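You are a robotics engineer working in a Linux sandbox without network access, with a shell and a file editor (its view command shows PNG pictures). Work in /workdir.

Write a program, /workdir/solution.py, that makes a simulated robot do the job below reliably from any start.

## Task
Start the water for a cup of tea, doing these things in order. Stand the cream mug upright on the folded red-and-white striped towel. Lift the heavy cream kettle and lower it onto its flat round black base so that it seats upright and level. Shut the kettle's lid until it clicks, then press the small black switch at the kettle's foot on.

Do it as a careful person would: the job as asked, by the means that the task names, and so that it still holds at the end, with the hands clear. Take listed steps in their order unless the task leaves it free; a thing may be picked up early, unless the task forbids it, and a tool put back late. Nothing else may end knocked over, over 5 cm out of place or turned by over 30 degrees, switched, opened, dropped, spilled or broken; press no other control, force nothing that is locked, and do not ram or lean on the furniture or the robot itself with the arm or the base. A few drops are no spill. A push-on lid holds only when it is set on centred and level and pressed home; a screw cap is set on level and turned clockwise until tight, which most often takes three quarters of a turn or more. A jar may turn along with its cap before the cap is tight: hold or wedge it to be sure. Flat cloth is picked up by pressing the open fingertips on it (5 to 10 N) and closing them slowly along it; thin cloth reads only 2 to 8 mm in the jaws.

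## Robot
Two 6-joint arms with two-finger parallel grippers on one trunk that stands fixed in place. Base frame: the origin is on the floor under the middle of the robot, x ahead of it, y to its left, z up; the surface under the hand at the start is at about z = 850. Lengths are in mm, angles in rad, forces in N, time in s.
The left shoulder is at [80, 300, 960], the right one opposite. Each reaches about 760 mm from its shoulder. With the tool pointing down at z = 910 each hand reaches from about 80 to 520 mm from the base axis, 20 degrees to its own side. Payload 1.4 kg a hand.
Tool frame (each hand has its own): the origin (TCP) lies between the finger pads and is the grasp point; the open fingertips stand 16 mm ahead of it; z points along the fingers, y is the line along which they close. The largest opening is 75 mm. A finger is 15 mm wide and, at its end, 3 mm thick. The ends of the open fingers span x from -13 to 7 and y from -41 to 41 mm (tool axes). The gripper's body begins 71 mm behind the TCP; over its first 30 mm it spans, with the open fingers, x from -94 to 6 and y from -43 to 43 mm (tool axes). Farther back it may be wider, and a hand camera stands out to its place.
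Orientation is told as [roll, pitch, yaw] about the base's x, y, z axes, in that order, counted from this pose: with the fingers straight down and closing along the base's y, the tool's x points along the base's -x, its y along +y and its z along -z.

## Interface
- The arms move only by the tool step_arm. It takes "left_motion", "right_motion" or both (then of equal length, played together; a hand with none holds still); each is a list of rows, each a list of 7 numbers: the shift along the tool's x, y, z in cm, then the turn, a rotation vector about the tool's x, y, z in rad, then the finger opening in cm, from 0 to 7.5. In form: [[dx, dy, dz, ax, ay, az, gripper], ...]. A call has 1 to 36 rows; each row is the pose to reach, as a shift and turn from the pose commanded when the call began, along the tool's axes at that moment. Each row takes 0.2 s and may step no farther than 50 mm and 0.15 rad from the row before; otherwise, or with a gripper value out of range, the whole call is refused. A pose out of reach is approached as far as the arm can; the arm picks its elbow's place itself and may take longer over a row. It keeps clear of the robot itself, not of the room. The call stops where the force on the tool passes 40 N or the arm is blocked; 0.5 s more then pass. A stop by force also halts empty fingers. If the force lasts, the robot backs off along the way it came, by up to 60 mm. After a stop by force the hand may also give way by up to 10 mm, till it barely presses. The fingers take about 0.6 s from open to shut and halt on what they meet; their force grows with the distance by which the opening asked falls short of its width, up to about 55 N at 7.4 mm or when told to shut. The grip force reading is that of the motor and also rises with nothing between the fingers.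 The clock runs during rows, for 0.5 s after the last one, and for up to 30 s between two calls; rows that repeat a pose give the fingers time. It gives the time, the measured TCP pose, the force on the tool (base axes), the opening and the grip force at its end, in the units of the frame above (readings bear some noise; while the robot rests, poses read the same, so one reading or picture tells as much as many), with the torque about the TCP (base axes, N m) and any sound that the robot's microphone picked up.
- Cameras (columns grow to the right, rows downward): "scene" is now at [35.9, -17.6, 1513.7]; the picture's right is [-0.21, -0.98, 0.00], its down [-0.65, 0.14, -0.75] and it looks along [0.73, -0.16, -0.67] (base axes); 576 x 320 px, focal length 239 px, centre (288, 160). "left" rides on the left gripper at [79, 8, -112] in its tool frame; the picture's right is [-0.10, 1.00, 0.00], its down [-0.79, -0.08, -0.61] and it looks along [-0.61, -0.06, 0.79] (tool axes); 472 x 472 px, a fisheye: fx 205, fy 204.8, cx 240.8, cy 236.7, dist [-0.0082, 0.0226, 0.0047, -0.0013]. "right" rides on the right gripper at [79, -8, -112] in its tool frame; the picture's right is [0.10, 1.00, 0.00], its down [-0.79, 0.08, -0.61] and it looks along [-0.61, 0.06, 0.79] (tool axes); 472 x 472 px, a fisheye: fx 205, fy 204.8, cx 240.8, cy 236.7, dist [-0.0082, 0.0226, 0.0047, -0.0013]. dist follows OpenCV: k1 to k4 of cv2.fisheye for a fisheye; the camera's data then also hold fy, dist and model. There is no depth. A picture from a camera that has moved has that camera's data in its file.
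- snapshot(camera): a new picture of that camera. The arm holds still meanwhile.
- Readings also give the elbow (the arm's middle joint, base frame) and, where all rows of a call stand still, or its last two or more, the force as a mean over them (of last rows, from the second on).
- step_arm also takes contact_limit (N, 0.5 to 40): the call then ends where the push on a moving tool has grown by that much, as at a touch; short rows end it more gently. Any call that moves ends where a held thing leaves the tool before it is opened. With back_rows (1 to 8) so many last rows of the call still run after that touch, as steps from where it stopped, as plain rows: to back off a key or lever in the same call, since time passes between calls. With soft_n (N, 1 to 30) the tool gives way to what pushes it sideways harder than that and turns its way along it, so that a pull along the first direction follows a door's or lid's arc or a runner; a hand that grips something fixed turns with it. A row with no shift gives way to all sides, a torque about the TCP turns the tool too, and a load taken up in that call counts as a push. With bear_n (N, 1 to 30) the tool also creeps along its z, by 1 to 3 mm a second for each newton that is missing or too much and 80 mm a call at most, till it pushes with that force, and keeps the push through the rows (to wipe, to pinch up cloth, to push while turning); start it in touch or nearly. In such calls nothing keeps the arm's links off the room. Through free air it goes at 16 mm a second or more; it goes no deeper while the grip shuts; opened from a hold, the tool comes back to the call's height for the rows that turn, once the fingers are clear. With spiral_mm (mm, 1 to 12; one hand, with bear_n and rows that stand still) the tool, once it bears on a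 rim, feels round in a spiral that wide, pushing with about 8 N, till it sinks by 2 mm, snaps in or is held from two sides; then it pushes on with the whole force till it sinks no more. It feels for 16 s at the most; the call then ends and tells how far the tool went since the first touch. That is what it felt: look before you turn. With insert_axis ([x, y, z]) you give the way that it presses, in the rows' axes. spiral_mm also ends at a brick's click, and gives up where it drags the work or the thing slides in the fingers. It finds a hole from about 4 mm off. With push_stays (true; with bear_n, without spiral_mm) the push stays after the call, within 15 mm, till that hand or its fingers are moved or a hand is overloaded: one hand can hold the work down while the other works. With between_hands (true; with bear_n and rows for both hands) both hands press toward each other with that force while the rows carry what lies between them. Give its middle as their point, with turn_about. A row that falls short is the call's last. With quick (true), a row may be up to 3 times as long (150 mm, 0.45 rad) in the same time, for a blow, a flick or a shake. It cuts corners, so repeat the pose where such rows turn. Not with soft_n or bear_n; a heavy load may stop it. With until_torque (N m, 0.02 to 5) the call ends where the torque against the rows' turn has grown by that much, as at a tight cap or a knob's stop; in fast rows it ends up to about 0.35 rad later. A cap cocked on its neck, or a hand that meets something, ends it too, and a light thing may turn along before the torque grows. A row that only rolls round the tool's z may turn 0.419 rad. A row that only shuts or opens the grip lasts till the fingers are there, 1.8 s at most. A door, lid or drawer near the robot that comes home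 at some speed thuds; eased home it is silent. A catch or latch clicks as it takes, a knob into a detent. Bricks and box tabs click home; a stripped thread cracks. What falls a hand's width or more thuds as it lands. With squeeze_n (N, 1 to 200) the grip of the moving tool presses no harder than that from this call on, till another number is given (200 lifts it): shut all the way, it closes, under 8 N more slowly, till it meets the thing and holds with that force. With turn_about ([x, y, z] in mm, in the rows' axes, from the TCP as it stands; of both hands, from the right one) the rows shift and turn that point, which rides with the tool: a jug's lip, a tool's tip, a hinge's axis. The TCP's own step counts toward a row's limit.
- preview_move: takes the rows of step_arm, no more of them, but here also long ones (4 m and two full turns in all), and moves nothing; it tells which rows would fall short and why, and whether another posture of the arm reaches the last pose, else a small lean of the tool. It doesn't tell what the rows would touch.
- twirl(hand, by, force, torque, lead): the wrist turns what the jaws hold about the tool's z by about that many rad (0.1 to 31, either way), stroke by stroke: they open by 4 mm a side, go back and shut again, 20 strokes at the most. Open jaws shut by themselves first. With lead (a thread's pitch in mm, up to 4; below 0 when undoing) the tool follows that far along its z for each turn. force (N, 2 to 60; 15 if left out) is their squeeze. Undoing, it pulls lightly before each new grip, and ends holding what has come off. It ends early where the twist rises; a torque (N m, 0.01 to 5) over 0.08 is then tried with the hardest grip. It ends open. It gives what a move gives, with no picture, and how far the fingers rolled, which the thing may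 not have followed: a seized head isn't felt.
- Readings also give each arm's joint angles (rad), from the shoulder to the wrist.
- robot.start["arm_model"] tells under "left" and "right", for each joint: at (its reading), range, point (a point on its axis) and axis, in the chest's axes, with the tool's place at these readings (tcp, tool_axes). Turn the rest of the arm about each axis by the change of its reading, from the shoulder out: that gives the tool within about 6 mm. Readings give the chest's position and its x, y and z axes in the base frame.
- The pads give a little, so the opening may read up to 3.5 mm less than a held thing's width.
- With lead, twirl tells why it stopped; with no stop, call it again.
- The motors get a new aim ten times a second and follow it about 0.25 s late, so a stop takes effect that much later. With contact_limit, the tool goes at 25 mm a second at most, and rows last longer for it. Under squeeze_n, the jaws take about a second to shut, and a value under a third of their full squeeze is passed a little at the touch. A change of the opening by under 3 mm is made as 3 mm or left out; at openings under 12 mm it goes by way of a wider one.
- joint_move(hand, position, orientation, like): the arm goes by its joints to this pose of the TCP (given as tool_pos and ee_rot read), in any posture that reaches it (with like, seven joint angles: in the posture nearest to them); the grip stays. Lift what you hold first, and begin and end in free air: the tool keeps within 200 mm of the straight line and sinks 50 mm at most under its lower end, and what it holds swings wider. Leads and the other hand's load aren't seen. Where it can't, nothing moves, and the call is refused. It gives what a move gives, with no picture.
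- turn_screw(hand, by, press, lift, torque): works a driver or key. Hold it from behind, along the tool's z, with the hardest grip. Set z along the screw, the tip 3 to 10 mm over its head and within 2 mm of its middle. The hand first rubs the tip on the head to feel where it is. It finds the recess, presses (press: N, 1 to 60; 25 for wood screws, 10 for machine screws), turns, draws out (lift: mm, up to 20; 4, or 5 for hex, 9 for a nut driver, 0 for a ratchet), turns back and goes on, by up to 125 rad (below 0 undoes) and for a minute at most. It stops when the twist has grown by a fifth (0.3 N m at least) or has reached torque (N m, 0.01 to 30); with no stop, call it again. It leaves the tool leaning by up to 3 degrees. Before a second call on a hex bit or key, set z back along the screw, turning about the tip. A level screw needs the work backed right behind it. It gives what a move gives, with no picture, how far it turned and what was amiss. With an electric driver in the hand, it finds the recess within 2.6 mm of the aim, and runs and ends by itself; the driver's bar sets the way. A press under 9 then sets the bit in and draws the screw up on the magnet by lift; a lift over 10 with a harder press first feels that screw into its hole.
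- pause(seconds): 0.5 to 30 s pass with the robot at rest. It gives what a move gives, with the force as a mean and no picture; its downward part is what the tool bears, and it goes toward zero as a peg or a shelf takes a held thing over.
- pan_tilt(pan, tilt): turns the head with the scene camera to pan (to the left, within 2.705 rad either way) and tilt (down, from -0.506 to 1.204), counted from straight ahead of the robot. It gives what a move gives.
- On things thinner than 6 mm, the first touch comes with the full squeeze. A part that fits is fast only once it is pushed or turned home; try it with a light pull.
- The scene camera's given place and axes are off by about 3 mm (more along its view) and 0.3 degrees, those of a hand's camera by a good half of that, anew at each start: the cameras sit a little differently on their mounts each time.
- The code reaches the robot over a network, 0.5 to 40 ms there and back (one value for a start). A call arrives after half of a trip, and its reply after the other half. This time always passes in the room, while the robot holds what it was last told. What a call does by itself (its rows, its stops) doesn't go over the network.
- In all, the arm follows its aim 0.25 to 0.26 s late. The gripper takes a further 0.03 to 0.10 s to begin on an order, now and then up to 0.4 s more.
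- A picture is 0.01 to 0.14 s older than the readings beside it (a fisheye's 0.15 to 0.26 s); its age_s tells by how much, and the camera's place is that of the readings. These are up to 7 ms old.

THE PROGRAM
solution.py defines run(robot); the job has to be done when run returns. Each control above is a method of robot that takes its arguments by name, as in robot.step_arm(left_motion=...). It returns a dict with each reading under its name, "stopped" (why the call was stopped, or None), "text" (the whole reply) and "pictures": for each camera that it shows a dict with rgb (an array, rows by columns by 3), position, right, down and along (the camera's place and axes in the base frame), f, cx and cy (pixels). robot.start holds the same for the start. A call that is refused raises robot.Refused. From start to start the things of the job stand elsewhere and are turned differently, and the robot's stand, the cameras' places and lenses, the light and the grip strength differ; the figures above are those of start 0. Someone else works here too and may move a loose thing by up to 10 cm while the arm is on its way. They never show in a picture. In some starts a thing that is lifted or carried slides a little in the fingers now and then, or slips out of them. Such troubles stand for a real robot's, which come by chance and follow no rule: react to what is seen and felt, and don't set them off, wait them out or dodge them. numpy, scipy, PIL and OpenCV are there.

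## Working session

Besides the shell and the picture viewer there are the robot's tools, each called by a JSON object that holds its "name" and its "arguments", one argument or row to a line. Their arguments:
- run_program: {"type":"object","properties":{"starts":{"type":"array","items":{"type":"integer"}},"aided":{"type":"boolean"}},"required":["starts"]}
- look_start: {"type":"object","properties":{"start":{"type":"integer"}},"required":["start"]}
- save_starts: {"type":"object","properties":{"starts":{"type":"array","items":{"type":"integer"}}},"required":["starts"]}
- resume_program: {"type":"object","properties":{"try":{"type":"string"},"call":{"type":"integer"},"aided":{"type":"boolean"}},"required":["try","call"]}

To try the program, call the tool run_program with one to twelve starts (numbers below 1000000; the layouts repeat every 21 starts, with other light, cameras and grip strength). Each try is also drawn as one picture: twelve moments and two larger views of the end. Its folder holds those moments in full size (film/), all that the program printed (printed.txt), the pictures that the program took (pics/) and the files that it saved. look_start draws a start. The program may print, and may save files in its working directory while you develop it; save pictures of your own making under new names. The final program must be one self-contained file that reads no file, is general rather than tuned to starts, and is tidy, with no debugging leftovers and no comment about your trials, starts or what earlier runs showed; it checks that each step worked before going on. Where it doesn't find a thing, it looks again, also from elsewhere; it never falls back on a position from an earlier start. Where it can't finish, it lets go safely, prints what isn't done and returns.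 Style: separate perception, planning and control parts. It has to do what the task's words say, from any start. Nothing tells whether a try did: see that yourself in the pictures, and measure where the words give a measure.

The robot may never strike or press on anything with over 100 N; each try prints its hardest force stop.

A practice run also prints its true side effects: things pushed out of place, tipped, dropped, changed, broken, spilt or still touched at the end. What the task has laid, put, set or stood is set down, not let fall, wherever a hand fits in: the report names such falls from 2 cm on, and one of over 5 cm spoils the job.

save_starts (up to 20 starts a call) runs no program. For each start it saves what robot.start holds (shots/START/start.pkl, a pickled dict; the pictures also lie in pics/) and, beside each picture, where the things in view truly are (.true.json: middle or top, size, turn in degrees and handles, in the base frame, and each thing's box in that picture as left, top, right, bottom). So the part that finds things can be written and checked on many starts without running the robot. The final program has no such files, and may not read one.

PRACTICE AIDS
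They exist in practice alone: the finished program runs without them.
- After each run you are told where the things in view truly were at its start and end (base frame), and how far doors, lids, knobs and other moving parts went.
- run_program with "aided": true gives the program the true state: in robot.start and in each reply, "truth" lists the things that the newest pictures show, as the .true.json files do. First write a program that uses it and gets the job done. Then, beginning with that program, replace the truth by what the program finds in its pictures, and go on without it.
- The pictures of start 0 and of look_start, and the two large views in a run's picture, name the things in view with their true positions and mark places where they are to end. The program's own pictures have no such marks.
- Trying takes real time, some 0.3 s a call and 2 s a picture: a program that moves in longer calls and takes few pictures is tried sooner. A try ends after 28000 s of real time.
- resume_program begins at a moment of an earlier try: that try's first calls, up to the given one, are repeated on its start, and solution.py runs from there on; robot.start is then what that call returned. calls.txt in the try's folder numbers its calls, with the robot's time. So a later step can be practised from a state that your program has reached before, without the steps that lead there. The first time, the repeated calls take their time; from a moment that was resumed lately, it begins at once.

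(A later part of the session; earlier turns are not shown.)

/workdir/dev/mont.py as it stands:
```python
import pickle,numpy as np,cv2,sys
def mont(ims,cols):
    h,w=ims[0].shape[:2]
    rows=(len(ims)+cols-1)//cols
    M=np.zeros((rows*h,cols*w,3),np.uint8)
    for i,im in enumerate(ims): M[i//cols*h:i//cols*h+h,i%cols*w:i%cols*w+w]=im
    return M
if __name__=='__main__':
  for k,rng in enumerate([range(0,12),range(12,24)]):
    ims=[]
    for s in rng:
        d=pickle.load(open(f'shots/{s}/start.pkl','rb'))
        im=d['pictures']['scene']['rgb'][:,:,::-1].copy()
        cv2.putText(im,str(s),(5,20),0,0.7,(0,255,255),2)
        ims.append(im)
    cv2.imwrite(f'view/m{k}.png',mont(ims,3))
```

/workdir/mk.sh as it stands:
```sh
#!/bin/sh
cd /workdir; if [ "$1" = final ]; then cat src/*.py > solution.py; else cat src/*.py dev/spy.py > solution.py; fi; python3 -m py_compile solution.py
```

```bash
cd /workdir && cat src/50_control.py
```

```text
# ======================================================================== control

class Link:
    """The robot's calls, with the newest readings and the sounds heard since they were last asked for."""

    def __init__(self, robot):
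        self.robot, self.readings, self.sounds = robot, dict(robot.start), []

    def call(self, name, **arguments):
        try:
            reply = getattr(self.robot, name)(**arguments)
        except self.robot.Refused as refusal:
            raise Trouble(f"the robot refused a call: {refusal}") from refusal
        self.readings.update(reply)
        self.sounds.append(str(reply.get("heard", "")))
        return reply

    def heard(self, sound):
        """Whether there was this sound since the last such question."""
        sounds, self.sounds = self.sounds, []
        return any(sound in text for text in sounds)

    def snapshot(self, camera):
        return self.call("snapshot", camera=camera)["pictures"][camera]


class Hand:
    """Moves one soft arm: leads its joints by their friction and their load, and corrects for what the camera saw."""
    FRICTION = np.array([0.15, 0.7, 0.7, 0.6, 0.25, 0.25]) * DEG

    def __init__(self, link, side):
        self.link, self.side = link, side
        self.arm = ArmModel(link.readings, side)
        self.mount = inverse(self.read_pose) @ camera_pose(link.readings["pictures"][side])
        self.opening = min(self.width, 75.0)
        self.error = np.zeros(6)  # from the read pose to the true one, in axes that turn with the arm
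        self.point = np.zeros(3)  # where the force acts, in the tool frame
        self.was_stopped = self.fell_short = False
        self.start_afresh(self.read_pose)

    def start_afresh(self, command):
        """Take the arm as unloaded and as commanded to this pose."""
        self.command, self.aimed_joints = command, self.arm.joints(command)
        self.force, self.direction = np.zeros(3), np.zeros(6)
        self.bias, self.friction = np.zeros(6), self.FRICTION

    def regain_command(self):
        """A stop leaves the commanded pose known only roughly; in free air, a move by the joints sets it anew."""
        pose, readings = self.read_pose, self.link.readings
        self.link.call("joint_move", hand=self.side, position=pose[:3, 3].tolist(),
                       orientation=list(readings[f"{self.side}_ee_rot"]), like=list(readings[f"{self.side}_joint angles"]))
        self.was_stopped = self.fell_short = False
        self.start_afresh(pose)

    @property
    def width(self):
        return self.link.readings[f"{self.side}_width"]

    @property
    def read_pose(self):
        spin = Rotation.from_euler("xyz", self.link.readings[f"{self.side}_ee_rot"]).as_matrix()
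        return make_pose(self.link.readings[f"{self.side}_tool_pos"], spin @ FINGERS_DOWN)

    @property
    def pose(self):
        return self.with_error(self.read_pose, 1)

    @property
    def aim(self):
        return self.with_error(self.arm.chain(self.aimed_joints)[0], 1)

    def arm_axes(self, pose):
        return turn(bearing(pose[:3, 3] - self.arm.foot) * Z)

    def with_error(self, pose, sign):
        return displaced(pose, sign * (self.error.reshape(2, 3) @ self.arm_axes(pose).T).ravel())

    def is_truly_at(self, pose):
        self.error = (difference(self.read_pose, pose).reshape(2, 3) @ self.arm_axes(pose)).ravel()

    def balls(self):
        return np.r_[Gripper.balls(self.pose, self.width), self.arm.link_balls(self.arm.joints(self.read_pose))]

    def obstacle(self):
        balls = self.balls()
        return lambda points: (np.linalg.norm(points[..., None, :] - balls[::3, :3], axis=-1) - balls[::3, 3]).min(-1) - 15

    def follow(self, poses, stride=25.0, force=None):
        """Move through the poses, easing in and out, while the force that the hand exerts changes to the given one."""
        force = self.force if force is None else force
        path = [self.aim]
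        for pose in poses:
            path += between(path[-1], pose, 15, 0.06)
        lengths = [max(distance, 250 * angle) + 1e-3 for distance, angle in map(gap, path, path[1:])]
        joints = self.arm.joints([self.with_error(pose, -1) for pose in path])
        count = 2 + int(max(sum(lengths) / stride, np.linalg.norm(force - self.force)))
        while True:
            share = np.sin(np.linspace(0, np.pi / 2, count + 1)[1:]) ** 2
            aims = np.stack([np.interp(share * sum(lengths), np.cumsum([0, *lengths]), j) for j in joints.T], -1)
            commands, direction = self.commands_for(aims, self.force + share[:, None] * (force - self.force))
            if max(max(d / 46, a / 0.14) for d, a in map(gap, commands, commands[1:])) < 1 or count > 400:
                break
            count += 1 + count // 4
        self.aimed_joints, self.force, self.direction = aims[-1], force, direction
        self.send(between(self.command, commands[0], 46, 0.14) + list(commands[1:]))

    def commands_for(self, aims, forces):
        """The poses to command so that the joints come to these aims, and the way each joint last went."""
        direction, last, leads = self.direction, self.arm.joints(self.read_pose), []
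        for aim in aims:
            moving = np.abs(aim - last) > 0.08 * DEG
            direction, last = np.where(moving, np.sign(aim - last), direction), np.where(moving, aim, last)
            leads.append(direction * self.friction)
        joints = aims + leads + self.bias + self.arm.deflection(aims, forces, self.point)
        return self.arm.chain(np.clip(joints, self.arm.ranges[:, 0] + DEG, self.arm.ranges[:, 1] - DEG))[0], direction

    def send(self, commands):
        for first in range(0, len(commands), 36):
            batch = commands[first:first + 36]
            rows = [np.r_[step[:3, 3] / 10, rotvec(step[:3, :3]), self.opening / 10].tolist()
                    for step in inverse(self.command) @ batch]
            reply = self.link.call("step_arm", **{f"{self.side}_motion": rows})
            self.command = batch[-1]
            if reply["stopped"]:
                self.was_stopped = True
                self.start_afresh(self.read_pose)
                raise Trouble(f"the {self.side} arm was stopped: {reply['stopped']}")
            self.fell_short |= "out of reach" in reply["text"]

    def learn(self):
        """From how far the free arm rests off its aim: learn its load's weight, its friction and its bias."""
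        miss = self.aimed_joints - self.arm.joints(self.read_pose)
        if self.force.any():
            sag = self.arm.deflection(self.aimed_joints, Z, self.point)
            extra = np.clip(0.8 * (sag @ miss) / (sag @ sag), -2, 2)
            self.force, miss = self.force + extra * Z, miss - extra * sag
        self.bias = np.clip(self.bias + 0.4 * miss, -1.5 * DEG, 1.5 * DEG)
        self.friction = np.clip(self.friction + 0.4 * miss * self.direction, 0.4 * self.FRICTION, 2 * self.FRICTION)

    def settle(self, pose, tolerance=3.0, stride=10.0):
        """Go to a pose in free air and keep correcting until the readings agree."""
        for _ in range(4):
            self.follow([pose], stride)
            distance, angle = gap(self.pose, pose)
            if max(distance, 130 * angle) < tolerance:
                return
            self.learn()

    def set_opening(self, opening):
        """The rows creep a little: in rows that only work the fingers, the robot may alter the commanded pose."""
        self.opening = opening
        self.send([shifted(self.command, 0.15 * k * Z) for k in (1, 2, 3, 2, 1, 0)])

    def press(self, pose, way, forces):
        """Push with the fingertips at this pose, harder step by step, until something clicks."""
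        self.point, clicked = Gripper.TIP, False
        for force in forces:
            self.follow([pose], 5.0, force * way)
            clicked = self.link.heard("click")
            if clicked or (self.pose[:3, 3] - pose[:3, 3]) @ way > 22:
                break
        self.follow([pose], 5.0, np.zeros(3))
        return clicked
```

```bash
cd /workdir && cat src/60_job.py
```

```text
# ======================================================================== the job

class Job:
    TRIES = 8

    def __init__(self, robot):
        self.link = Link(robot)
        self.hands = {side: Hand(self.link, side) for side in ("left", "right")}
        self.planners = {side: Planner(hand.arm) for side, hand in self.hands.items()}
        self.view = View(self.link, self.hands)
        self.held = None
        self.ways_out = {}  # for each hand that is close to a thing: the poses that take it clear
        self.lid_clicked = self.switched_on = False

    def run(self):
        steps = {"the mug stands on the towel": (self.mug_is_placed, self.place_mug),
                 "the kettle sits on its base": (self.kettle_is_seated, self.seat_kettle),
                 "the lid is shut": (lambda: self.lid_clicked, self.shut_lid),
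                 "the switch is on": (lambda: self.switched_on, self.switch_on)}
        undone, tries = list(steps), dict.fromkeys(steps, 0)
        for side, hand in self.hands.items():
            position = hand.pose[:3, 3]
            self.ways_out[side] = [aimed(position + 130 * Z, self.planners[side].heading_to(position), 20 * DEG)]
        while undone:
            try:
                self.stand_back()
                self.look_round()
                undone = [aim for aim, (is_done, _) in steps.items() if not is_done()]
                if undone and tries[undone[0]] < self.TRIES:
                    steps[undone[0]][1]()
            except Trouble as trouble:
                print(f"Trouble before {undone[0]}: {trouble}.")
            if undone:
                tries[undone[0]] += 1
                if tries[undone[0]] > self.TRIES:
                    print("Not done:", "; ".join(undone) + ".")
                    return
        print("Done:", "; ".join(steps) + ".")

    # ---- getting about

    def other(self, hand):
        return next(h for h in self.hands.values() if h is not hand)

    def obstacles(self, *left_out):
        return [thing.distance for thing in self.view.others(*left_out)]

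    def travel(self, hand, pose, opening=None):
        opening = hand.opening if opening is None else opening
        route = self.planners[hand.side].route(hand.aim, pose, opening, [*self.obstacles(), self.other(hand).obstacle()])
        if route is None:
            raise Trouble(f"the {hand.side} hand has no clear way")
        hand.opening = opening
        hand.follow(route)

    def rest(self):
        for side, hand in self.hands.items():
            pose = self.planners[side].rest_pose()
            if gap(hand.aim, pose)[0] > 40:
                self.travel(hand, pose)

    def stand_back(self):
        """Put down what is held, and take both hands clear of the things and out of the head's view."""
        if self.held:
            self.abandon()
        for hand in self.hands.values():
            self.withdraw(hand)
        self.rest()

    def withdraw(self, hand):
        if hand.force.any():
            hand.follow([hand.aim], force=np.zeros(3))
        way = self.ways_out.get(hand.side, [])
        while way:
            hand.follow([way.pop(0)], 6.0 if way else 15.0)
        if hand.was_stopped or hand.fell_short:
            hand.regain_command()

    def look_round(self):
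        """Find all four things; look from elsewhere for those that are missing."""
        for pan, tilt in ((0, 0), (0.35, -0.1), (-0.35, 0.1)):
            if np.abs(np.subtract(self.link.readings["head pan, tilt"], (pan, View.HEAD_TILT + tilt))).max() > 0.02:
                self.link.call("pan_tilt", pan=pan, tilt=View.HEAD_TILT + tilt)
            self.view.overview = self.view.head_picture()
            self.view.survey(self.view.overview)
            if len(self.view.things) == 4:
                return
        for hand in self.hands.values():
            self.travel(hand, self.planners[hand.side].watch_pose([np.array([650.0, 0, COUNTER_Z])]), 75.0)
            picture = self.view.align(hand) or self.view.hand_picture(hand, spread_of(0, 0, 0, 0))
            self.view.survey(picture)
            self.rest()
            if len(self.view.things) == 4:
                return
        raise Trouble("no picture shows the " + " or the ".join({*SUPPORTS, *SUPPORTS.values()} - {*self.view.things}))

    def approach(self, hand, name, stations, opening):
        """Go to each station (given in the thing's frame) in turn, and correct there by the hand's camera."""
        thing = self.view[name]
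        self.travel(hand, thing.pose @ stations[0], opening)
        for k, station in enumerate(stations):
            if k:
                self.ways_out[hand.side] = list(thing.pose @ stations[k - 1::-1])
                hand.settle(thing.pose @ station, 4.0)
            spread = spread_of(4, 4, 1.2, 1.2) if k else spread_of(8, 11, 2.5, 2.5)
            if not self.view.align(hand, name, spread):
                raise Trouble(f"the {hand.side} hand's camera doesn't show the {name} where it was")

    # ---- moving a thing

    def plan(self, name, goals, goal_costs):
        thing, view = self.view[name], self.view
        stopovers = stopovers_for(thing, view.others(name),
                                  lambda spot, radius: is_bare(view.overview, spot, radius, view.outlined()))
        move = plan_move(self.planners, thing, goals, goal_costs, stopovers, view.others(name))
        if move is None:
            raise Trouble(f"no hand can take the {name} to the {SUPPORTS[name]}")
        return move

    def take_hold(self, name, move):
        thing, hand, stations = self.view[name], self.hands[move.side], move.grip.stations
        self.approach(hand, name, stations[:2], move.grip.opening)
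        hand.settle(thing.pose @ stations[1], 4.0)
        self.ways_out[hand.side] = list(thing.pose @ stations[1::-1])
        hand.settle(thing.pose @ stations[2], 3.5, 6.0)
        if not self.view.align(hand, name, spread_of(2.5, 2.5, 0.6, 0.8)):
            raise Trouble(f"the {name} is not between the fingers")
        if gap(hand.pose, thing.pose @ stations[2])[0] > 6:
            hand.settle(thing.pose @ stations[2], 3.5, 6.0)
        hand.set_opening(0.0)
        self.held = Held(hand, thing, move.grip)
        self.check_hold()
        self.held.first_hold = self.held.in_hand

    def lift(self):
        held = self.held
        hand, weight = held.hand, held.thing.shape.WEIGHT
        hand.point, held.lifted = to_world(held.in_hand, held.thing.shape.MASS_CENTRE), True
        hand.follow([hand.pose], force=0.8 * weight * Z)
        raised = shifted(upright(*held.thing.position, yaw_of(held.thing.pose)), (16 + 0.8 * weight) * Z)
        hand.follow([raised @ inverse(held.in_hand)], 3.0, weight * Z)
        hand.learn()
        self.bring(raised, 5.0)

    def slide(self, goal):
        """Drag the thing along the counter. The soft arm trails its aim, so it is sent on by as much."""
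        hand = self.held.hand
        hand.point = np.zeros(3)
        hand.follow([hand.pose], force=0.25 * self.held.thing.shape.WEIGHT * Z)
        hand.follow(self.path_to(goal) @ inverse(self.held.in_hand), 6.0)
        hand.follow([displaced(hand.aim, difference(hand.pose, hand.aim) * (1, 1, 0, 0, 0, 1))], 4.0)
        hand.follow([hand.pose], 4.0, np.zeros(3))

    def check_hold(self):
        """Check that the thing is still in the fingers, and see how it sits there."""
        held = self.held
        held.thing.pose = held.hand.pose @ held.in_hand
        self.view.find_in_hand(held.hand, held.thing)
        held.in_hand = inverse(held.hand.pose) @ held.thing.pose
        if not held.grip.widths[0] <= held.hand.width <= held.grip.widths[1]:
            raise Trouble(f"the fingers are {held.hand.width} mm apart, so they don't hold the {held.thing.name}")

    def bring(self, pose, tolerance):
        held = self.held
        held.hand.settle(pose @ inverse(held.in_hand), tolerance, 5.0)
        held.thing.pose = held.hand.pose @ held.in_hand

    def path_to(self, goal):
        held = self.held
        path = self.planners[held.hand.side].carry(held.thing, goal, held.in_hand, self.view.others(held.thing.name), held.lifted)
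        if path is None:
            raise Trouble(f"there is no clear way for the {held.thing.name}")
        return path

    def carry(self, goal):
        """Take the thing over the goal in slow, short legs. If it slides in the fingers, stop where it can stand."""
        held = self.held
        thing, path = held.thing, self.path_to(goal)
        for leg in legs_of(path, 55.0):
            held.hand.follow(leg @ inverse(held.in_hand), 6.0)
            self.check_hold()
            if all(clearance_from(thing, thing.position, self.view[name]) > 0 for name in SUPPORTS.values()):
                held.home = upright(*thing.position[:2], COUNTER_Z, yaw_of(thing.pose))
                if held.has_slid():
                    raise Trouble(f"the {thing.name} has slid in the fingers")
        self.bring(path[-1], 5.0)

    def set_down(self, goal):
        """Lower the thing until it bears, and hand its weight over."""
        held = self.held
        pose = shifted(goal, -4 * Z) @ inverse(held.in_hand)
        held.hand.follow([pose], 2.5)
        held.hand.follow([pose], force=np.zeros(3))
        held.thing.pose, held.lifted = goal, False

    def let_go(self):
        held, self.held = self.held, None
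        hand, stations = held.hand, held.grip.stations
        hand.error, hand.bias, hand.friction = held.unloaded
        hand.follow([hand.pose], force=np.zeros(3))
        hand.set_opening(held.grip.opening)
        standing = hand.pose @ inverse(stations[2])
        self.ways_out[hand.side] = list(upright(*standing[:3, 3], yaw_of(standing)) @ stations[1::-1])
        self.withdraw(hand)

    def abandon(self):
        """Put the held thing down on the last free spot, if it still hangs in the fingers, and let go."""
        held = self.held
        try:
            if held.lifted and not held.hand.was_stopped:
                self.check_hold()
                path = self.path_to(held.home)
                held.hand.follow(path @ inverse(held.in_hand), 6.0)
                self.set_down(held.home)
        finally:
            self.let_go()

    # ---- the four steps

    def mug_is_placed(self):
        return np.abs(to_local(self.view["towel"].pose, self.view["mug"].position)[:2]).max() < 34

    def place_mug(self):
        view, turns = self.view, np.arange(-90, 91, 15) * DEG
        goals = [upright(*view["towel"].position + Towel.SEAT * Z, yaw_of(view["mug"].pose) + turned) for turned in turns]
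        move = self.plan("mug", goals, (turns / 1.5) ** 2)
        goal = move.goal
        self.take_hold("mug", move)
        self.lift()
        for _ in range(3):
            self.check_hold()
            self.carry(goal)
            if goal[2, 3] == COUNTER_Z:
                break
            pictures = [view.head_picture(), view.hand_picture(self.held.hand, spread_of(0, 0, 0, 0))]
            found = find_towel(pictures, view.outlined(), view["towel"])
            if found is None:
                raise Trouble("the towel is not seen under the mug")
            if np.linalg.norm(found.position - view["towel"].position) < 25:
                break
            view.things["towel"], goal = found, upright(*found.position[:2], goal[2, 3], yaw_of(goal))
        self.check_hold()
        self.bring(shifted(goal, 14 * Z), 4.0)
        self.set_down(goal)
        self.let_go()

    def kettle_is_seated(self):
        kettle, base = self.view["kettle"], self.view["base"]
        return np.linalg.norm(kettle.position - base.position - Base.SEAT * Z) < 7.5

    def ease_of_working(self, kettle):
        """The cost of shutting the lid and pressing the switch, each with the better hand."""
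        return sum(self.best_plan(plan, kettle)[0] for plan in (Planner.lid_push, Planner.switch_press))

    def best_plan(self, plan, kettle):
        plans = [(*found, self.hands[side]) for side, planner in self.planners.items()
                 if (found := plan(planner, kettle, self.obstacles("kettle")))]
        return min(plans, key=lambda found: found[0], default=(np.inf, None, None))

    def watch(self, hand):
        """Set this hand's camera to look at the kettle and the base from the side."""
        spots = [self.view[name].position for name in ("kettle", "base")]
        self.travel(hand, self.planners[hand.side].watch_pose(spots), 75.0)
        if not self.view.align(hand, "kettle"):
            raise Trouble(f"the {hand.side} hand's camera doesn't show the kettle where it was")

    def track_kettle(self):
        """See where the held kettle truly is, and whether the base is still there."""
        held, view = self.held, self.view
        self.check_hold()
        picture, kettle_seen, base_seen = view.track("kettle", self.other(held.hand))
        if not kettle_seen:
            raise Trouble("the pictures don't show the kettle in the hand")
        held.hand.is_truly_at(held.thing.pose @ inverse(held.in_hand))
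        if not base_seen:
            base = find_thing(picture, "base", Base(), view.others("base"))
            if base is None:
                raise Trouble("the base is no longer seen")
            view.things["base"] = base

    def hover(self, wanted, reach, lean):
        """Steer the hanging kettle by the pictures until it is level at the wanted pose, which may change."""
        for attempt in range(8):
            self.track_kettle()
            miss, leeway = difference(self.held.thing.pose, wanted()), 1 + attempt / 5
            if max(np.hypot(*miss[:2]) / reach, abs(miss[2]) / 6, np.hypot(*miss[3:5]) / lean) < leeway:
                return
            if np.hypot(*miss[:2]) > 30:
                self.carry(wanted())
            else:
                self.bring(wanted(), 0.7 * min(reach, 6))
        raise Trouble("the kettle doesn't hang where it should")

    def seat_kettle(self):
        view, kettle = self.view, self.view["kettle"]

        def seat(yaw):
            return upright(*view["base"].position + Base.SEAT * Z, yaw)

        goals = [seat(yaw) for yaw in np.arange(-255, -44, 15) * DEG]
        move = self.plan("kettle", goals, [self.ease_of_working(kettle.at(goal)) / 2 for goal in goals])
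        hand, goal = self.hands[move.side], move.goal
        if not move.lifted:
            self.take_hold("kettle", move)
            self.slide(goal)
            self.check_hold()
            self.let_go()
            return
        self.watch(self.other(hand))
        self.take_hold("kettle", move)
        self.lift()
        self.hover(lambda: shifted(self.held.home, 20 * Z), 12.0, 3 * DEG)
        self.carry(seat(yaw_of(goal)))
        self.hover(lambda: shifted(seat(yaw_of(goal)), 16 * Z), 2.5, 1.3 * DEG)
        goal = seat(yaw_of(goal))
        self.set_down(goal)
        self.let_go()
        view.track("kettle", self.other(hand))
        kettle.pose = upright(*kettle.position[:2], goal[2, 3], yaw_of(kettle.pose))

    def shut_lid(self):
        kettle = self.view["kettle"]
        _, path, hand = self.best_plan(Planner.lid_push, kettle)
        if hand is None:
            raise Trouble("no hand reaches the lid")
        path = inverse(kettle.pose) @ path
        self.approach(hand, "kettle", path[:1], 0.0)
        hand.settle(kettle.pose @ path[1], 4.0)
        self.ways_out[hand.side] = list(kettle.pose @ path[[-1, 0]])
        self.link.heard("click")
        hand.follow(kettle.pose @ path[2:-2], 8.0)
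        hand.settle(shifted(kettle.pose @ path[-2], 14 * Z), 3.0)
        kettle.shape.lid = 0.0
        self.lid_clicked = self.link.heard("click") or hand.press(kettle.pose @ path[-2], -Z, np.arange(2.0, 33, 2.5))
        self.withdraw(hand)
        if not self.lid_clicked:
            raise Trouble("the lid did not click")

    def switch_on(self):
        kettle = self.view["kettle"]
        _, path, hand = self.best_plan(Planner.switch_press, kettle)
        if hand is None:
            raise Trouble("no hand reaches the switch")
        path = inverse(kettle.pose) @ path
        self.approach(hand, "kettle", path[:3], 0.0)
        hand.settle(kettle.pose @ path[2], 2.0)
        self.link.heard("click")
        clicked = hand.press(kettle.pose @ path[3], -Z, np.r_[np.arange(1.0, 10), np.arange(10, 27, 2)])
        self.withdraw(hand)
        kettle.shape.switch = Kettle.SWITCH_TRAVEL * clicked
        picture = self.view.align(hand, "kettle", spread_of(4, 4, 1.2, 1.2))
        self.switched_on = bool(picture) and lamp_is_lit(picture, kettle)
        if not self.switched_on:
            raise Trouble("the switch's lamp is not lit")


class Held:
    """A thing in a hand: how it sits there, where it came from, and how the hand was set before."""

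    def __init__(self, hand, thing, grip):
        self.hand, self.thing, self.grip, self.home = hand, thing, grip, thing.pose
        self.lifted = False
        self.in_hand = self.first_hold = inverse(hand.pose) @ thing.pose
        self.unloaded = hand.error, hand.bias, hand.friction

    def has_slid(self):
        """Whether the thing now hangs much lower or much more aslant than when it was taken."""
        moved = difference(inverse(self.first_hold), inverse(self.in_hand))
        return moved[2] > 9 or np.hypot(*moved[3:5]) > 10 * DEG


def run(robot):
    Job(robot).run()
```

```bash
cd /workdir && cat src/55_view.py dev/spy.py dev/x_res.py dev/x_block.py dev/tr.py dev/t_plan.py dev/ed.py
```

```text
class View:
    """What the cameras have shown of the things, kept up to date."""
    HEAD_TILT = 0.75

    def __init__(self, link, hands):
        self.link, self.hands, self.things = link, hands, {}
        self.shapes = {"base": Base(), "kettle": Kettle(), "mug": Mug()}
        self.overview = None  # the head's picture of the last survey

    def __getitem__(self, name):
        return self.things[name]

    def others(self, *names):
        return [thing for name, thing in self.things.items() if name not in names]

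    def outlined(self, *left_out):
        return self.others("towel", *left_out)

    def head_picture(self):
        data = self.link.snapshot("scene")
        picture = Picture(data, camera_pose(data), spread_of(0, 0, 0, 0))
        for hand in self.hands.values():
            picture.cover_balls(hand.balls() + (0, 0, 0, 8))
        return picture

    def hand_picture(self, hand, spread):
        data = self.link.snapshot(hand.side)
        picture = Picture(data, hand.pose @ hand.mount, spread, hand.pose[:3, 3])
        for hull in Gripper.hulls(hand.width):
            picture.cover(to_world(hand.pose, hull), 4)
        for other in self.hands.values():
            if other is not hand:
                picture.cover_balls(other.balls() + (0, 0, 0, 12))
        return picture

    def survey(self, picture):
        """Refit the things that the picture shows in their place, keep those it hides, and search it for the rest."""
        fits = [at_rest(thing, self.others(thing.name)) for thing in self.outlined()]
        if fits:
            refine([picture], fits, [spread_of(4, 0, 0, 5)] * len(fits))
        for fit in fits:
            verdict = is_shown(picture, fit, [t for t in fits if t is not fit], 0.68)
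            if verdict:
                self.things[fit.name] = fit
            elif verdict is False and not self.is_covered(fit):
                del self.things[fit.name]
        for name in ("base", "towel", "kettle", "mug"):
            if name == "towel":
                found = find_towel([picture], self.outlined(), self.things.get(name))
            else:
                found = self.things.get(name) or find_thing(picture, name, self.shapes[name], self.others(name))
            if found:
                self.things[name] = found

    def is_covered(self, support):
        return any(SUPPORTS.get(t.name) == support.name and clearance_from(t, t.position, support) < -t.shape.RADIUS
                   for t in self.outlined())

    def align(self, hand, target=None, spread=spread_of(8, 11, 2.5, 2.5)):
        """Tell the hand where it truly is, from how its camera shows the standing things; None if that fails."""
        picture, known = self.hand_picture(hand, spread), self.outlined()
        things = [thing.at(thing.pose) for thing in known]
        priors = [mover.pose for mover in (*things, picture)]
        search_camera(picture, things)
        contours = contours_of(picture, things)
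        shown = [k for k, contour in enumerate(contours) if len(contour) >= 12 and contour.support() > 0.35]
        fitted, hiders = [things[k] for k in shown], [t for k, t in enumerate(things) if k not in shown]
        if not fitted:
            return None
        spreads = [spread_of(2.5, 0, 0, 5) if t.name == target else spread_of(2, 0, 0, 2) for t in fitted]
        refine([picture], fitted, spreads, hiders, priors=[*(priors[k] for k in shown), priors[-1]])
        for thing in things:
            if thing.name == target:
                if not is_shown(picture, thing, [t for t in things if t is not thing], 0.45):
                    return None
                self[target].pose = thing.pose
        hand.is_truly_at(picture.pose @ inverse(hand.mount))
        return picture

    def find_in_hand(self, hand, thing):
        """Fit the held thing to the hand's own picture: near its expected pose, or far off if that is clearly better."""
        picture, expected = self.hand_picture(hand, spread_of(0, 0, 0, 0)), thing.pose
        needed = 0.45
        for spread, widest in ((spread_of(3, 2.5, 2, 3), 6.0), (spread_of(7, 9, 7, 9), 16.0)):
            fit = thing.at(expected)
            search_thing([picture], fit, spread, widest, pivot=hand.pose[:3, 3])
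            refine([picture], [fit], [spread], priors=[expected, picture.pose])
            support = Contour(picture, fit).support()
            if support >= needed:
                thing.pose = fit.pose
            needed = max(support, 0.4) + 0.17

    def track(self, name, watcher):
        """Fit the kettle and its base to the head's picture and that of the watching hand; tell which are there."""
        pictures = [self.head_picture(), self.hand_picture(watcher, spread_of(1.5, 1.5, 0.25, 0.25))]
        thing, base, mug = self[name], self["base"], self["mug"]
        priors, spread = [mover.pose for mover in (thing, base, *pictures)], spread_of(9, 9, 2.5, 3)
        search_thing(pictures, thing, spread, 4.0, [base, mug])
        refine(pictures, [thing, base], [spread, spread_of(1.5, 0, 0, 0)], [mug], (3, 2, 2), priors)
        verdicts = [[is_shown(picture, t, self.outlined(t.name), 0.55) for picture in pictures] for t in (thing, base)]
        return pictures[0], any(verdicts[0]) and False not in verdicts[0], verdicts[1][0] is not False




# ---------------- development logging
import sys,time,traceback
np.set_printoptions(suppress=True,precision=1,linewidth=200)
_LOG=open('trace.txt','w');_T={};_SEEN=set();_N=[0]
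def _f(step): return f"{step[:3].round(1)}{np.degrees(step[3:]).round(1)}"
def _p(*a): _LOG.write(' '.join(map(str,a))+'\n');_LOG.flush()
_print=print
def print(*a): _print(*a);_p('##',*a)
def _who():
    return '>'.join([f.name for f in traceback.extract_stack()[:-2] if f.name[0] not in '_<' and f.name not in('run','call','send','snapshot','main')][-4:])
def _tr():
    o=[]
    for n in('mug','kettle'):
        t=_T.get(n)
        if t: c=np.array(t['centre'])-polar(19. if n=='mug' else 31.5,t['yaw']*DEG);o.append(f"{n[0]}({c[0]:.0f},{c[1]:.0f},{t['foot_top_z'][0]:.0f} y{t['yaw']:.0f} t{t['tilt']})")
    for n in('kettle base','folded tea towel'):
        if n in _T:o.append(f"{n.split()[-1][0]}({_T[n]['centre'][0]:.0f},{_T[n]['centre'][1]:.0f})")
    for n in('kettle lid','kettle switch'):
        if n in _T:o.append(f"{_T[n]['now']:.0f}")
    return ' '.join(o)
_call=Link.call;LAG=False
def _spy(self,name,**a):
    r=_call(self,name,**a);_N[0]+=1
    for t in r.get('truth',[]):
        if 'centre' in t:_T[t['name']]=t
    if name=='step_arm':
        side=list(a)[0].split('_')[0];h=_J.hands[side]
        odd=[l for l in r['text'].split('\n') if not l.startswith(('left_','right_','chest','head pan','time_s','left joints','right joints','truth')) and 'stops so far' not in l]
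        odd=[l[:60] for l in odd]
        _p(f"{_N[0]} {r['time_s']:.0f}s {side[0]}{len(a[side+'_motion'])} {_who()} p={h.pose[:3,3].round()} off={_f(difference(h.aim,h.pose))} F={h.force[2]:.1f} w={h.width}"+(f" g={r[side+'_gripper_force']}" if _J.held and r[side+'_gripper_force']<30 else ''),*odd,_tr())
        if LAG or r['stopped']:
            row=a[side+'_motion'][-1];c=h.command@make_pose(np.array(row[:3])*10,turn(np.array(row[3:6])))
            _p('      lag',np.round(gap(c,h.read_pose)[0]),round(gap(c,h.read_pose)[1]/DEG),np.degrees(h.arm.joints(c)-h.arm.joints(h.read_pose)),'q',np.degrees(h.arm.joints(h.read_pose)).round(),'F',r[side+'_contact_force'],r[side+'_ft_torque'])
    return r
Link.call=_spy
def _pose(t): return f"{t.name}({t.position[0]:.0f},{t.position[1]:.0f},{t.position[2]:.0f} y{yaw_of(t.pose)/DEG:.0f} t{lean_of(t.pose)/DEG:.1f})"
def _wrap(cls,name,after):
    old=getattr(cls,name)
    def _w(self,*a,**k):
        r=old(self,*a,**k);after(self,r,*a,**k);return r
    setattr(cls,name,_w)
_PICS=[];_pi=Picture.__init__
def _pinit(self,*a,**k): _pi(self,*a,**k);_PICS.append(self);self.n=_N[0];del _PICS[:-3]
Picture.__init__=_pinit
def _sup(p,T): return ' '.join(f"{t.name[0]}{c.matches()}/{len(c)}" for t,c in zip(T,contours_of(p,T)) if len(c))
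def _draw(pic,things):
    im=(255*(pic.rgb[:,:,::-1]/255)**.7);im[pic.clear==0]*=(1,.75,.75);im=np.ascontiguousarray(im.astype(np.uint8))
    for c in contours_of(pic,things):
        if len(c):
            o,f=c.find_edges(2.5)
            for q,k in zip(c.pixels,f&(abs(o)<=1.3)):
                x,y=np.rint(q).astype(int);im[max(y,0):y+2,max(x,0):x+2]=(0,255,0) if k else (255,0,255)
    cv2.imwrite(f'fit{pic.n:03d}.jpg',im)
    return _sup(pic,things)
_wrap(View,'survey',lambda v,r,p:_p(_N[0],'  survey',*map(_pose,v.things.values()),_draw(p,v.outlined()),'|',_tr()))
_wrap(View,'align',lambda v,r,h,*a,**k:_p(_N[0],'  align',h.side,bool(r),'err',_f(h.error),_pose(v[a[0]]) if a else '',_draw(_PICS[-1],v.outlined()),'|',_tr()))
_wrap(View,'find_in_hand',lambda v,r,h,t:_p(_N[0],'  inhand',_pose(t),'slid',_f(difference(inverse(_J.held.first_hold),inverse(t.pose)@h.pose)),_draw(_PICS[-1],[t]),'|',_tr()))
_wrap(View,'track',lambda v,r,n,w:_p(_N[0],'  track',r[1:],_pose(v[n]),_pose(v['base']),_draw(_PICS[-2],v.outlined()),';',_draw(_PICS[-1],v.outlined()),'|',_tr()))
_wrap(Job,'plan',lambda j,r,n,*a:_p('  plan',n,r.side,'lift' if r.lifted else 'slide','tilt',round(np.degrees(np.arccos(-r[1].stations[2][2,2]))),'phi',round(bearing(-r[1].stations[2][:3,2])/DEG),'goal',r[2][:3,3].round(),round(yaw_of(r[2])/DEG)))
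def run(robot):
    global _J
    _J=Job(robot);t=time.process_time()
    try:_J.run()
    finally:_print(f'cpu {time.process_time()-t:.0f}s')
import pickle
np.set_printoptions(suppress=True,precision=1,linewidth=200)
def hand_at(robot,s,side):
    now=dict(robot.start);link=Link(robot);link.readings=pickle.load(open(f'/workdir/shots/{s}/start.pkl','rb'))
    h=Hand(link,side);link.readings.update(now);h.start_afresh(h.read_pose);h.opening=0.0 if h.width<30 else min(h.width,75);return h
def lag(h,tag=''):
    c=h.command;r=h.link.readings;d,a=gap(c,h.read_pose)
    print(tag,f'F{h.force[2]:.1f} lag {d:.0f} {a/DEG:.0f}',np.degrees(h.arm.joints(c)-h.arm.joints(h.read_pose)),'z',round(h.read_pose[2,3]),np.round(r[h.side+'_contact_force']))
def run(robot):
    h=hand_at(robot,9,'right');h.regain_command();p=h.pose
    tr=lambda:str([(t['foot_top_z'][0],t['tilt']) for t in h.link.readings['truth'] if t['name']=='kettle'])
    h.point=np.array((-10.,113,12))
    u=polar(1.,bearing(p[:3,3]-h.arm.foot));send=h.send
    def relaxed(cs):
        j=h.arm.joints(cs[-1]);c=h.arm.chain(j-.13*h.arm.deflection(j,h.force,h.point))[0];r=h.read_pose
        print('   rows',[round(gap(x,r)[0]) for x in [h.command]+cs+[c]][-8:],np.degrees(h.arm.joints(c)))
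        try:send(cs+[c])
        except Trouble: print(gap(c,h.read_pose)[0],h.read_pose[:3,3]-r[:3,3],[l for l in h.link.readings['text'].split('\n') if not l.startswith(('left','right','chest','head','time','truth'))]);raise
    h.send=relaxed
    try:
        h.follow([p],force=11*Z);p=shifted(p,32*Z);h.follow([p],4,force=14.3*Z);lag(h,tr())
        for d,s in((-4,1),(-4,1),(-4,1),(4,1),(4,1),(4,1),(-12,2),(12,2),(-12,5),(12,5),(-12,12),(12,12),(-30,6)):
            p=shifted(p,d*u);h.follow([p],s);lag(h,f'{d} {s} el{h.arm.joints(h.read_pose)[2]/DEG:.0f} '+tr())
    except Trouble as t: pass
import sys,re,glob
# tr.py RUN_START [from] [to]: compact trace; truth is shown only where it changes
d=sorted(glob.glob(f'runs/*{sys.argv[1]}'))[-1];lo=int(sys.argv[2]) if len(sys.argv)>2 else 0;hi=int(sys.argv[3]) if len(sys.argv)>3 else 9999
last={};n=0
for l in open(d+'/trace.txt'):
    l=l.rstrip();m=re.match(r'\d+',l);n=int(m[0]) if m else n
    def f(m):
        k=m[0][1]
        if last.get(k)==m[0]:return ''
        if lo<=n:last[k]=m[0]
        return m[0]
    l=re.sub(r' [mkbt]\([^)]*\)',f,l)
    m=re.search(r' -?\d+ -?\d+$',l)
    if m and 'plan' not in l:
        v=m[0].replace('-0','0')
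        l=l[:m.start()]+('' if last.get('L')==v else ' L'+v)
        if lo<=n:last['L']=v
    l=re.sub(r'\S*>(\w+>\w+)',r'\1',l.replace('>follow',''));l=re.sub(r'(\d)\.(\s|\])',r'\1\2',l);l=re.sub(r'\[ +','[',l);l=re.sub(r' +\]',']',l);l=re.sub(' +',' ',l).replace(' F=0.0','').rstrip(' |')
    if lo<=n<=hi:print(l[:230])
from lib import *
def desc(A,P,W=0,G=None):
    q=A.joints(P);e='' if not W else f" e{A.effort(q,A.deflection(q,W*Z,to_local(G,Kettle.MASS_CENTRE))):.2f}";q=np.degrees(q)
    return f"h{bearing(P[:3,2])/DEG:.0f} t{np.degrees(np.arccos(-P[2,2])):.0f} el{q[2]:.0f} wy{q[4]:.0f}{e}"
for s in map(int,sys.argv[1:]):
    st=pickle.load(open(f'shots/{s}/start.pkl','rb'));T,tw,ty,_=start_truth(s);t0=time.time();out=f'{s:2d} '
    P={k:Planner(ArmModel(st,k)) for k in('left','right')};m,k,b=T['mug'],T['kettle'],T['base'];towel=Thing('towel',Towel(),upright(*tw[:2],850,ty))
    x0=m.position[0]-65;bare=lambda p,r:p[0]-r>x0
    yaws=np.arange(-90,91,15)*DEG
    for i in range(3):
        r=plan_move(P,m,[upright(*tw[:2],867,yaw_of(m.pose)+y) for y in yaws],(yaws/1.5)**2,stopovers_for(m,[k,b,towel],bare),[k,b,towel])
        if not r: out+='M NONE';break
        out+=f"M{r[0][0]} {desc(P[r[0]].arm,m.pose@r[1].stations[-1])} ";m=m.at(r[2])
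        if m.position[2]>860:break
        out+=f"{m.position[:2].round()} "
    m=m.at(upright(*tw[:2],867));R=P['right'];yaws=np.arange(-240,-29,15)*DEG;goals=[upright(*b.position[:2],867,y) for y in yaws];ex=[]
    for g in goals:
        ex.append(sum(min((f(p,k.at(g),[b.distance]) or [np.inf])[0] for p in P.values()) for f in(Planner.lid_push,Planner.switch_press))/2)
    for i in range(4):
        r=plan_move(P,k,goals,ex,stopovers_for(k,[m,b,towel],bare),[m,b,towel])
        if not r: out+='K NONE';break
        G=r[1].stations[-1];A=P[r[0]].arm;W=14*r.lifted
        out+=f"\n    K{r[0][0]} {'lift' if W else 'slide '+str((r[2][:2,3]-k.position[:2]).round())} phi{bearing(-G[:3,2])/DEG:.0f} y{yaw_of(k.pose)/DEG:.0f} {desc(A,k.pose@G,W,G)} > y{yaw_of(r[2])/DEG:.0f} {desc(A,r[2]@G,W,G)} ";k=k.at(r[2])
        if k.position[2]>860:
            a=R.lid_push(k,[]);w=R.switch_press(k,[b.distance]);out+=f"|L {a[0]:.1f} {desc(R.arm,a[1][-2])}|S "+(f"{w[0]:.1f} {desc(R.arm,w[1][-1])}" if w else 'left');break
    print(out,f'{time.time()-t0:.0f}s',flush=True)
def sub(f,a,b):
    s=open(f).read();assert s.count(a)==1,(f,a,s.count(a));open(f,'w').write(s.replace(a,b))
def block(f,start,end,new):
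    s=open(f).read();i=s.index(start);j=s.index(end,i+1) if end else len(s);open(f,'w').write(s[:i]+new+s[j:])
G='src/10_geometry.py';S='src/20_shapes.py';I='src/30_picture.py';F='src/35_finding.py'
A='src/40_arm.py';P='src/45_plans.py';C='src/50_control.py';V='src/55_view.py';J='src/60_job.py';Y='dev/spy.py'
```

```bash
cd /workdir && cat src/10_geometry.py; ls; ls runs 2>/dev/null | tail -30; ls shots | tr '\n' ' '
```

```text
# ======================================================================== geometry

def unit(v):
    return v / np.maximum(np.linalg.norm(v, axis=-1, keepdims=True), 1e-9)


def wrap(angle):
    return (angle + np.pi) % (2 * np.pi) - np.pi


def polar(radius, angle, z=0.0):
    return np.stack(np.broadcast_arrays(radius * np.cos(angle), radius * np.sin(angle), z), -1)


def bearing(v):
    return np.arctan2(v[..., 1], v[..., 0])


def turn(rotvec):
    return Rotation.from_rotvec(rotvec).as_matrix()


def rotvec(matrix):
    return Rotation.from_matrix(matrix).as_rotvec()


def make_pose(position=(0, 0, 0), rotation=np.eye(3)):
    pose = np.eye(4)
    pose[:3, :3], pose[:3, 3] = rotation, position
    return pose


def upright(x, y, z, yaw=0.0):
    return make_pose((x, y, z), turn(yaw * Z))


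def aimed(position, heading, tilt, roll=0.0):
    """Tool pose with the fingers raised by tilt from straight down, toward heading."""
    return make_pose(position, turn(heading * Z) @ turn(-tilt * Y) @ FINGERS_DOWN @ turn(roll * Z))


def inverse(pose):
    return make_pose(-pose[:3, :3].T @ pose[:3, 3], pose[:3, :3].T)


def to_world(pose, points):
    return np.asarray(points, float) @ pose[:3, :3].T + pose[:3, 3]


def to_local(pose, points):
    return (points - pose[:3, 3]) @ pose[:3, :3]


def shifted(pose, shift):
    return make_pose(pose[:3, 3] + shift, pose[:3, :3])


def displaced(pose, step, pivot=None):
    """The pose shifted by step[:3] and turned by step[3:] about the pivot (its origin if None)."""
    pivot = pose[:3, 3] if pivot is None else pivot
    spin = turn(step[3:])
    return make_pose(pivot + spin @ (pose[:3, 3] - pivot) + step[:3], spin @ pose[:3, :3])


def difference(start, end):
    """The step with which displaced() takes start to end."""
    return np.r_[end[:3, 3] - start[:3, 3], rotvec(end[:3, :3] @ start[:3, :3].T)]


def gap(start, end):
    """Distance and angle between two poses."""
    step = difference(start, end)
    return np.linalg.norm(step[:3]), np.linalg.norm(step[3:])


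def between(start, end, stride, swing):
    """Poses along the straight way, at most stride and swing apart; the last one is end."""
    step = difference(start, end)
    count = max(1, int(np.ceil(max(np.linalg.norm(step[:3]) / stride, np.linalg.norm(step[3:]) / swing))))
    return [displaced(start, step * k / count) for k in range(1, count + 1)]


def yaw_of(pose):
    return bearing(pose[:3, 0])


def lean_of(pose):
    return np.arccos(np.clip(pose[2, 2], -1, 1))


def distance_to_path(points, path):
    """Distance from each point to a polyline."""
    start, along = path[:-1], np.diff(path, axis=0)
    offset = points[..., None, :] - start
    share = np.clip((offset * along).sum(-1) / (along * along).sum(-1), 0, 1)
    return np.sqrt(((offset - share[..., None] * along) ** 2).sum(-1).min(-1))


def distance_to_drum(points, radius, bottom, top):
    """Signed distance to an upright cylinder round the z axis."""
    out = np.hypot(points[..., 0], points[..., 1]) - radius
    over = np.maximum(bottom - points[..., 2], points[..., 2] - top)
    return np.hypot(np.maximum(out, 0), np.maximum(over, 0)) + np.minimum(np.maximum(out, over), 0)


__pycache__
dev
mk.sh
pics
runs
shots
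solution.py
src
start0
view
016_start1
017_start20
017_start4
018_start0
018_start3
019_start0
020_start0
021_start0
022_start0
023_start0
023_start3
024_start1
024_start2
024_start4
024_start5
024_start6
024_start7
025_start5
026_start1
026_start10
026_start2
026_start5
026_start8
026_start9
027_start2
028_start2
029_start2
030_start9
031_start9
032_start9
0 1 10 11 12 13 14 15 16 17 18 19 2 20 21 22 23 24 25 26 27 28 29 3 30 31 32 33 34 35 36 37 38 39 4 5 6 7 8 9 
```

```bash
cd /workdir && ./mk.sh && cat dev/lib.py | head -40; (python3 dev/t_plan.py 0 1 2 3 4 5 6 7 8 9 10 > /tmp/a.txt & python3 dev/t_plan.py 11 12 13 14 15 16 17 18 19 20 > /tmp/b.txt; wait); cat /tmp/a.txt /tmp/b.txt
```

```text
import glob,json,pickle,time,sys,os,re
sys.path.insert(0,'/workdir/dev')
from mont import mont
exec(compile(''.join(open(f).read() for f in sorted(glob.glob('/workdir/src/*.py'))),'all','exec'))
def load(f):
    d=json.load(open(f[:-4]+'.json'));d['rgb']=cv2.imread(f)[:,:,::-1].copy()
    for k in('position','right','down','along','dist'):
        if k in d:d[k]=np.array(d[k])
    return d
def truth_things(tr):
    T={}
    for t in tr:
        n=t['name']
        if 'centre' not in t: continue
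        c=np.array(t['centre']);y=t.get('yaw',0)*DEG
        if n=='mug':T['mug']=Thing('mug',Mug(),upright(*(c-polar(19.,y))[:2],t['foot_top_z'][0],y))
        if n=='kettle':T['kettle']=Thing('kettle',Kettle(),upright(*(c-polar(31.5,y))[:2],t['foot_top_z'][0],y))
        if n=='kettle base':T['base']=Thing('base',Base(),upright(c[0],c[1],850.,0))
    return T
def start_truth(s):
    tr=[]
    for c in('scene','left','right'):tr+=json.load(open(f'/workdir/shots/{s%21}/pics/000_{c}.true.json'))['things']
    T=truth_things(tr);tw=[t for t in tr if 'towel' in t['name']][0]
    return T,np.array(tw['centre']),tw['yaw']*DEG,tr
def draw(pic,things,sc=1.5,hiders=()):
    im=(255*(pic.rgb[:,:,::-1]/255)**.7);im[pic.clear==0]*=(1,.75,.75);im=cv2.resize(im.astype(np.uint8),None,fx=sc,fy=sc,interpolation=cv2.INTER_CUBIC)
    for c in contours_of(pic,things,hiders):
        if not len(c):continue
        o,f=c.find_edges(2.5)
        for q,k in zip(c.pixels,f&(abs(o)<=1.3)):
            x,y=np.rint((q+.5)*sc-.5).astype(int);im[max(y,0):y+2,max(x,0):x+2]=(0,255,0) if k else (255,0,255)
    return np.ascontiguousarray(im[::-1,::-1]) if 'dist' in pic.data else im
def mount_of(st,side):
    tool=make_pose(st[side+'_tool_pos'],Rotation.from_euler('xyz',st[side+'_ee_rot']).as_matrix()@FINGERS_DOWN)
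    return inverse(tool)@camera_pose(st['pictures'][side])
np.set_printoptions(suppress=True,precision=1,linewidth=200)
def fmt(step): return f"{step[:3].round(1)} {np.degrees(step[3:]).round(1)}"
 0 Mr h16 t45 el116 wy3 
    Kr lift phi-88 y-85 h7 t70 el88 wy1 e0.70 > y-105 h-13 t70 el73 wy7 e0.68 |L 2.8 h-8 t76 el80 wy-2|S 0.9 h-12 t50 el94 wy-0 1s
 1 Ml h-26 t45 el63 wy7 
    Kl slide [0. 0.] phi-60 y-163 h-43 t70 el111 wy-33 > y-113 h7 t70 el81 wy32 
    Kl lift phi-78 y-113 h-11 t70 el89 wy12 e0.64 > y-150 h-48 t70 el53 wy-12 e0.85 |L 4.7 h21 t82 el58 wy-3|S 1.9 h29 t50 el68 wy-2 2s
 2 Ml h-54 t45 el66 wy-4 
    Kr lift phi-78 y-94 h8 t70 el63 wy-6 e0.80 > y-120 h-18 t70 el114 wy-2 e0.73 |L 1.8 h-4 t68 el94 wy-3|S 0.7 h-5 t50 el123 wy-0 2s
 3 Ml h-42 t45 el59 wy1 
    Kr slide [-100.    0.] phi-30 y-176 h-26 t70 el53 wy-60 > y-76 h74 t70 el50 wy60 
    Kr lift phi-88 y-76 h16 t70 el93 wy-3 e0.72 > y-105 h-13 t70 el89 wy4 e0.67 |L 2.3 h-5 t68 el78 wy-2|S 0.8 h-9 t50 el105 wy-0 2s
 4 Ml h-24 t35 el106 wy2 
    Kl lift phi-88 y-83 h9 t76 el78 wy35 e0.49 > y-135 h-43 t76 el59 wy-1 e0.79 |L 2.5 h20 t68 el61 wy-3|S 1.1 h11 t50 el93 wy-14 2s
 5 Ml h-57 t45 el60 wy-8 
    Kr lift phi-78 y-72 h30 t76 el58 wy-1 e0.82 > y-90 h12 t76 el82 wy9 e0.71 |L 2.4 h16 t76 el78 wy-2|S 0.7 h13 t50 el95 wy-0 2s
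 6 Ml h-50 t45 el71 wy1 
    Kr lift phi-78 y-89 h13 t70 el99 wy3 e0.70 > y-120 h-18 t70 el105 wy6 e0.66 |L 1.8 h-11 t68 el89 wy-3|S 0.7 h-14 t50 el118 wy-0 2s
 7 Mr h9 t35 el115 wy5 [ 440. -104.] Ml h-51 t45 el79 wy-1 
    Kr lift phi-78 y-101 h1 t70 el79 wy-10 e0.82 > y-120 h-18 t70 el99 wy6 e0.67 |L 1.9 h-11 t68 el83 wy-3|S 0.7 h-14 t50 el112 wy-0 2s
 8 Ml h-47 t45 el66 wy4 
    Kr lift phi-88 y-75 h17 t70 el60 wy1 e0.75 > y-105 h-13 t70 el112 wy-1 e0.69 |L 1.9 h1 t68 el96 wy-3|S 0.8 h-3 t50 el123 wy-0 2s
 9 Mr h14 t35 el93 wy2 [510. -79.] Ml h-46 t45 el65 wy-2 
    Kr slide [-100.  -50.] phi-70 y-94 h16 t70 el70 wy-13 > y-69 h41 t70 el92 wy18 
    Kr lift phi-88 y-69 h23 t70 el98 wy-3 e0.72 > y-90 h2 t70 el89 wy-2 e0.73 |L 2.2 h15 t68 el73 wy-2|S 0.7 h12 t50 el103 wy-0 3s
10 Mr h23 t45 el90 wy6 [574. -89.] Ml h-52 t52 el50 wy-11 
    Kr slide [-100.  -50.] phi-30 y-161 h-11 t70 el54 wy-44 > y-86 h64 t70 el60 wy52 
    Kr lift phi-78 y-86 h16 t76 el91 wy-1 e0.76 > y-105 h-3 t76 el57 wy-6 e0.84 |L 5.8 h11 t82 el56 wy-7|S 1.0 h11 t50 el67 wy-0 2s
11 Ml h-22 t35 el98 wy5 
    Kr slide [-100.  -50.] phi-78 y-88 h14 t70 el48 wy-17 > y-63 h39 t70 el80 wy13 
    Kr lift phi-88 y-63 h29 t70 el84 wy1 e0.70 > y-90 h2 t70 el81 wy-2 e0.73 |L 2.4 h15 t76 el79 wy-2|S 0.7 h12 t50 el96 wy-0 2s
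12 Mr h18 t35 el96 wy6 [502. -48.] Ml h-42 t45 el76 wy-0 
    Kr lift phi-78 y-106 h-4 t70 el92 wy-16 e0.85 > y-120 h-18 t70 el98 wy8 e0.65 |L 1.9 h-13 t68 el84 wy-3|S 0.7 h-16 t50 el112 wy-0 2s
13 Mr h29 t35 el113 wy8 [ 452. -111.] Ml h-46 t45 el73 wy3 
    Kl slide [-50.   0.] phi-70 y168 h-82 t70 el102 wy-62 > y-92 h18 t70 el53 wy58 
    Kr slide [0. 0.] phi-70 y-92 h18 t70 el107 wy-10 > y-67 h43 t70 el88 wy21 
    Kr lift phi-88 y-67 h25 t70 el95 wy0 e0.70 > y-90 h2 t70 el82 wy3 e0.69 |L 2.5 h10 t76 el84 wy-2|S 0.8 h6 t50 el99 wy-0 2s
14 Mr h18 t45 el96 wy8 [546. -97.] Ml h-42 t58 el69 wy0 
    Kr slide [  0. -50.] phi-15 y-177 h-12 t70 el82 wy-49 > y-102 h63 t70 el62 wy55 
    Kr lift phi-78 y-102 h-0 t70 el89 wy-15 e0.85 > y-105 h-3 t70 el80 wy5 e0.71 |L 2.6 h4 t68 el63 wy-2|S 0.7 h1 t50 el96 wy-0 2s
15 Ml h-59 t52 el57 wy-4 
    Kr lift phi-88 y-93 h-1 t70 el98 wy-5 e0.74 > y-105 h-13 t70 el81 wy12 e0.63 |L 2.2 h-12 t68 el78 wy-2|S 1.0 h-3 t50 el101 wy14 2s
16 Ml h-43 t45 el80 wy5 
    Kr lift phi-78 y-93 h9 t70 el94 wy-9 e0.80 > y-105 h-3 t70 el100 wy3 e0.69 |L 1.8 h6 t68 el82 wy-3|S 0.7 h4 t50 el112 wy-0 2s
17 Mr h27 t45 el103 wy7 [528. -29.] Ml h-33 t45 el70 wy5 
    Kr slide [-100.    0.] phi-60 y-133 h-13 t70 el62 wy-48 > y-58 h62 t70 el50 wy39 
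    Kr lift phi-88 y-58 h34 t70 el72 wy8 e0.68 > y-90 h2 t70 el74 wy5 e0.70 |L 2.7 h9 t76 el78 wy-2|S 0.8 h5 t50 el93 wy-0 2s
18 Ml h-21 t45 el109 wy2 
    Kr slide [-50. -50.] phi-78 y-102 h-0 t70 el66 wy-29 > y-77 h25 t70 el81 wy4 
    Kr lift phi-88 y-77 h15 t70 el83 wy-7 e0.77 > y-90 h2 t70 el112 wy11 e0.59 |L 2.2 h7 t68 el102 wy-2|S 1.0 h1 t50 el127 wy-0 2s
19 Mr h26 t35 el99 wy4 [495. -80.] Ml h-49 t45 el71 wy-4 
    Kr lift phi-88 y-79 h13 t70 el70 wy2 e0.72 > y-105 h-13 t70 el84 wy-1 e0.72 |L 2.4 h-1 t76 el83 wy-2|S 0.8 h-4 t50 el100 wy-0 2s
20 Mr h13 t35 el103 wy4 [497. -78.] Ml h-47 t45 el70 wy-2 
    Kr lift phi-88 y-87 h5 t76 el61 wy7 e0.74 > y-120 h-28 t76 el103 wy5 e0.67 |L 2.1 h-19 t68 el88 wy-2|S 0.8 h-24 t50 el114 wy-0 2s
```

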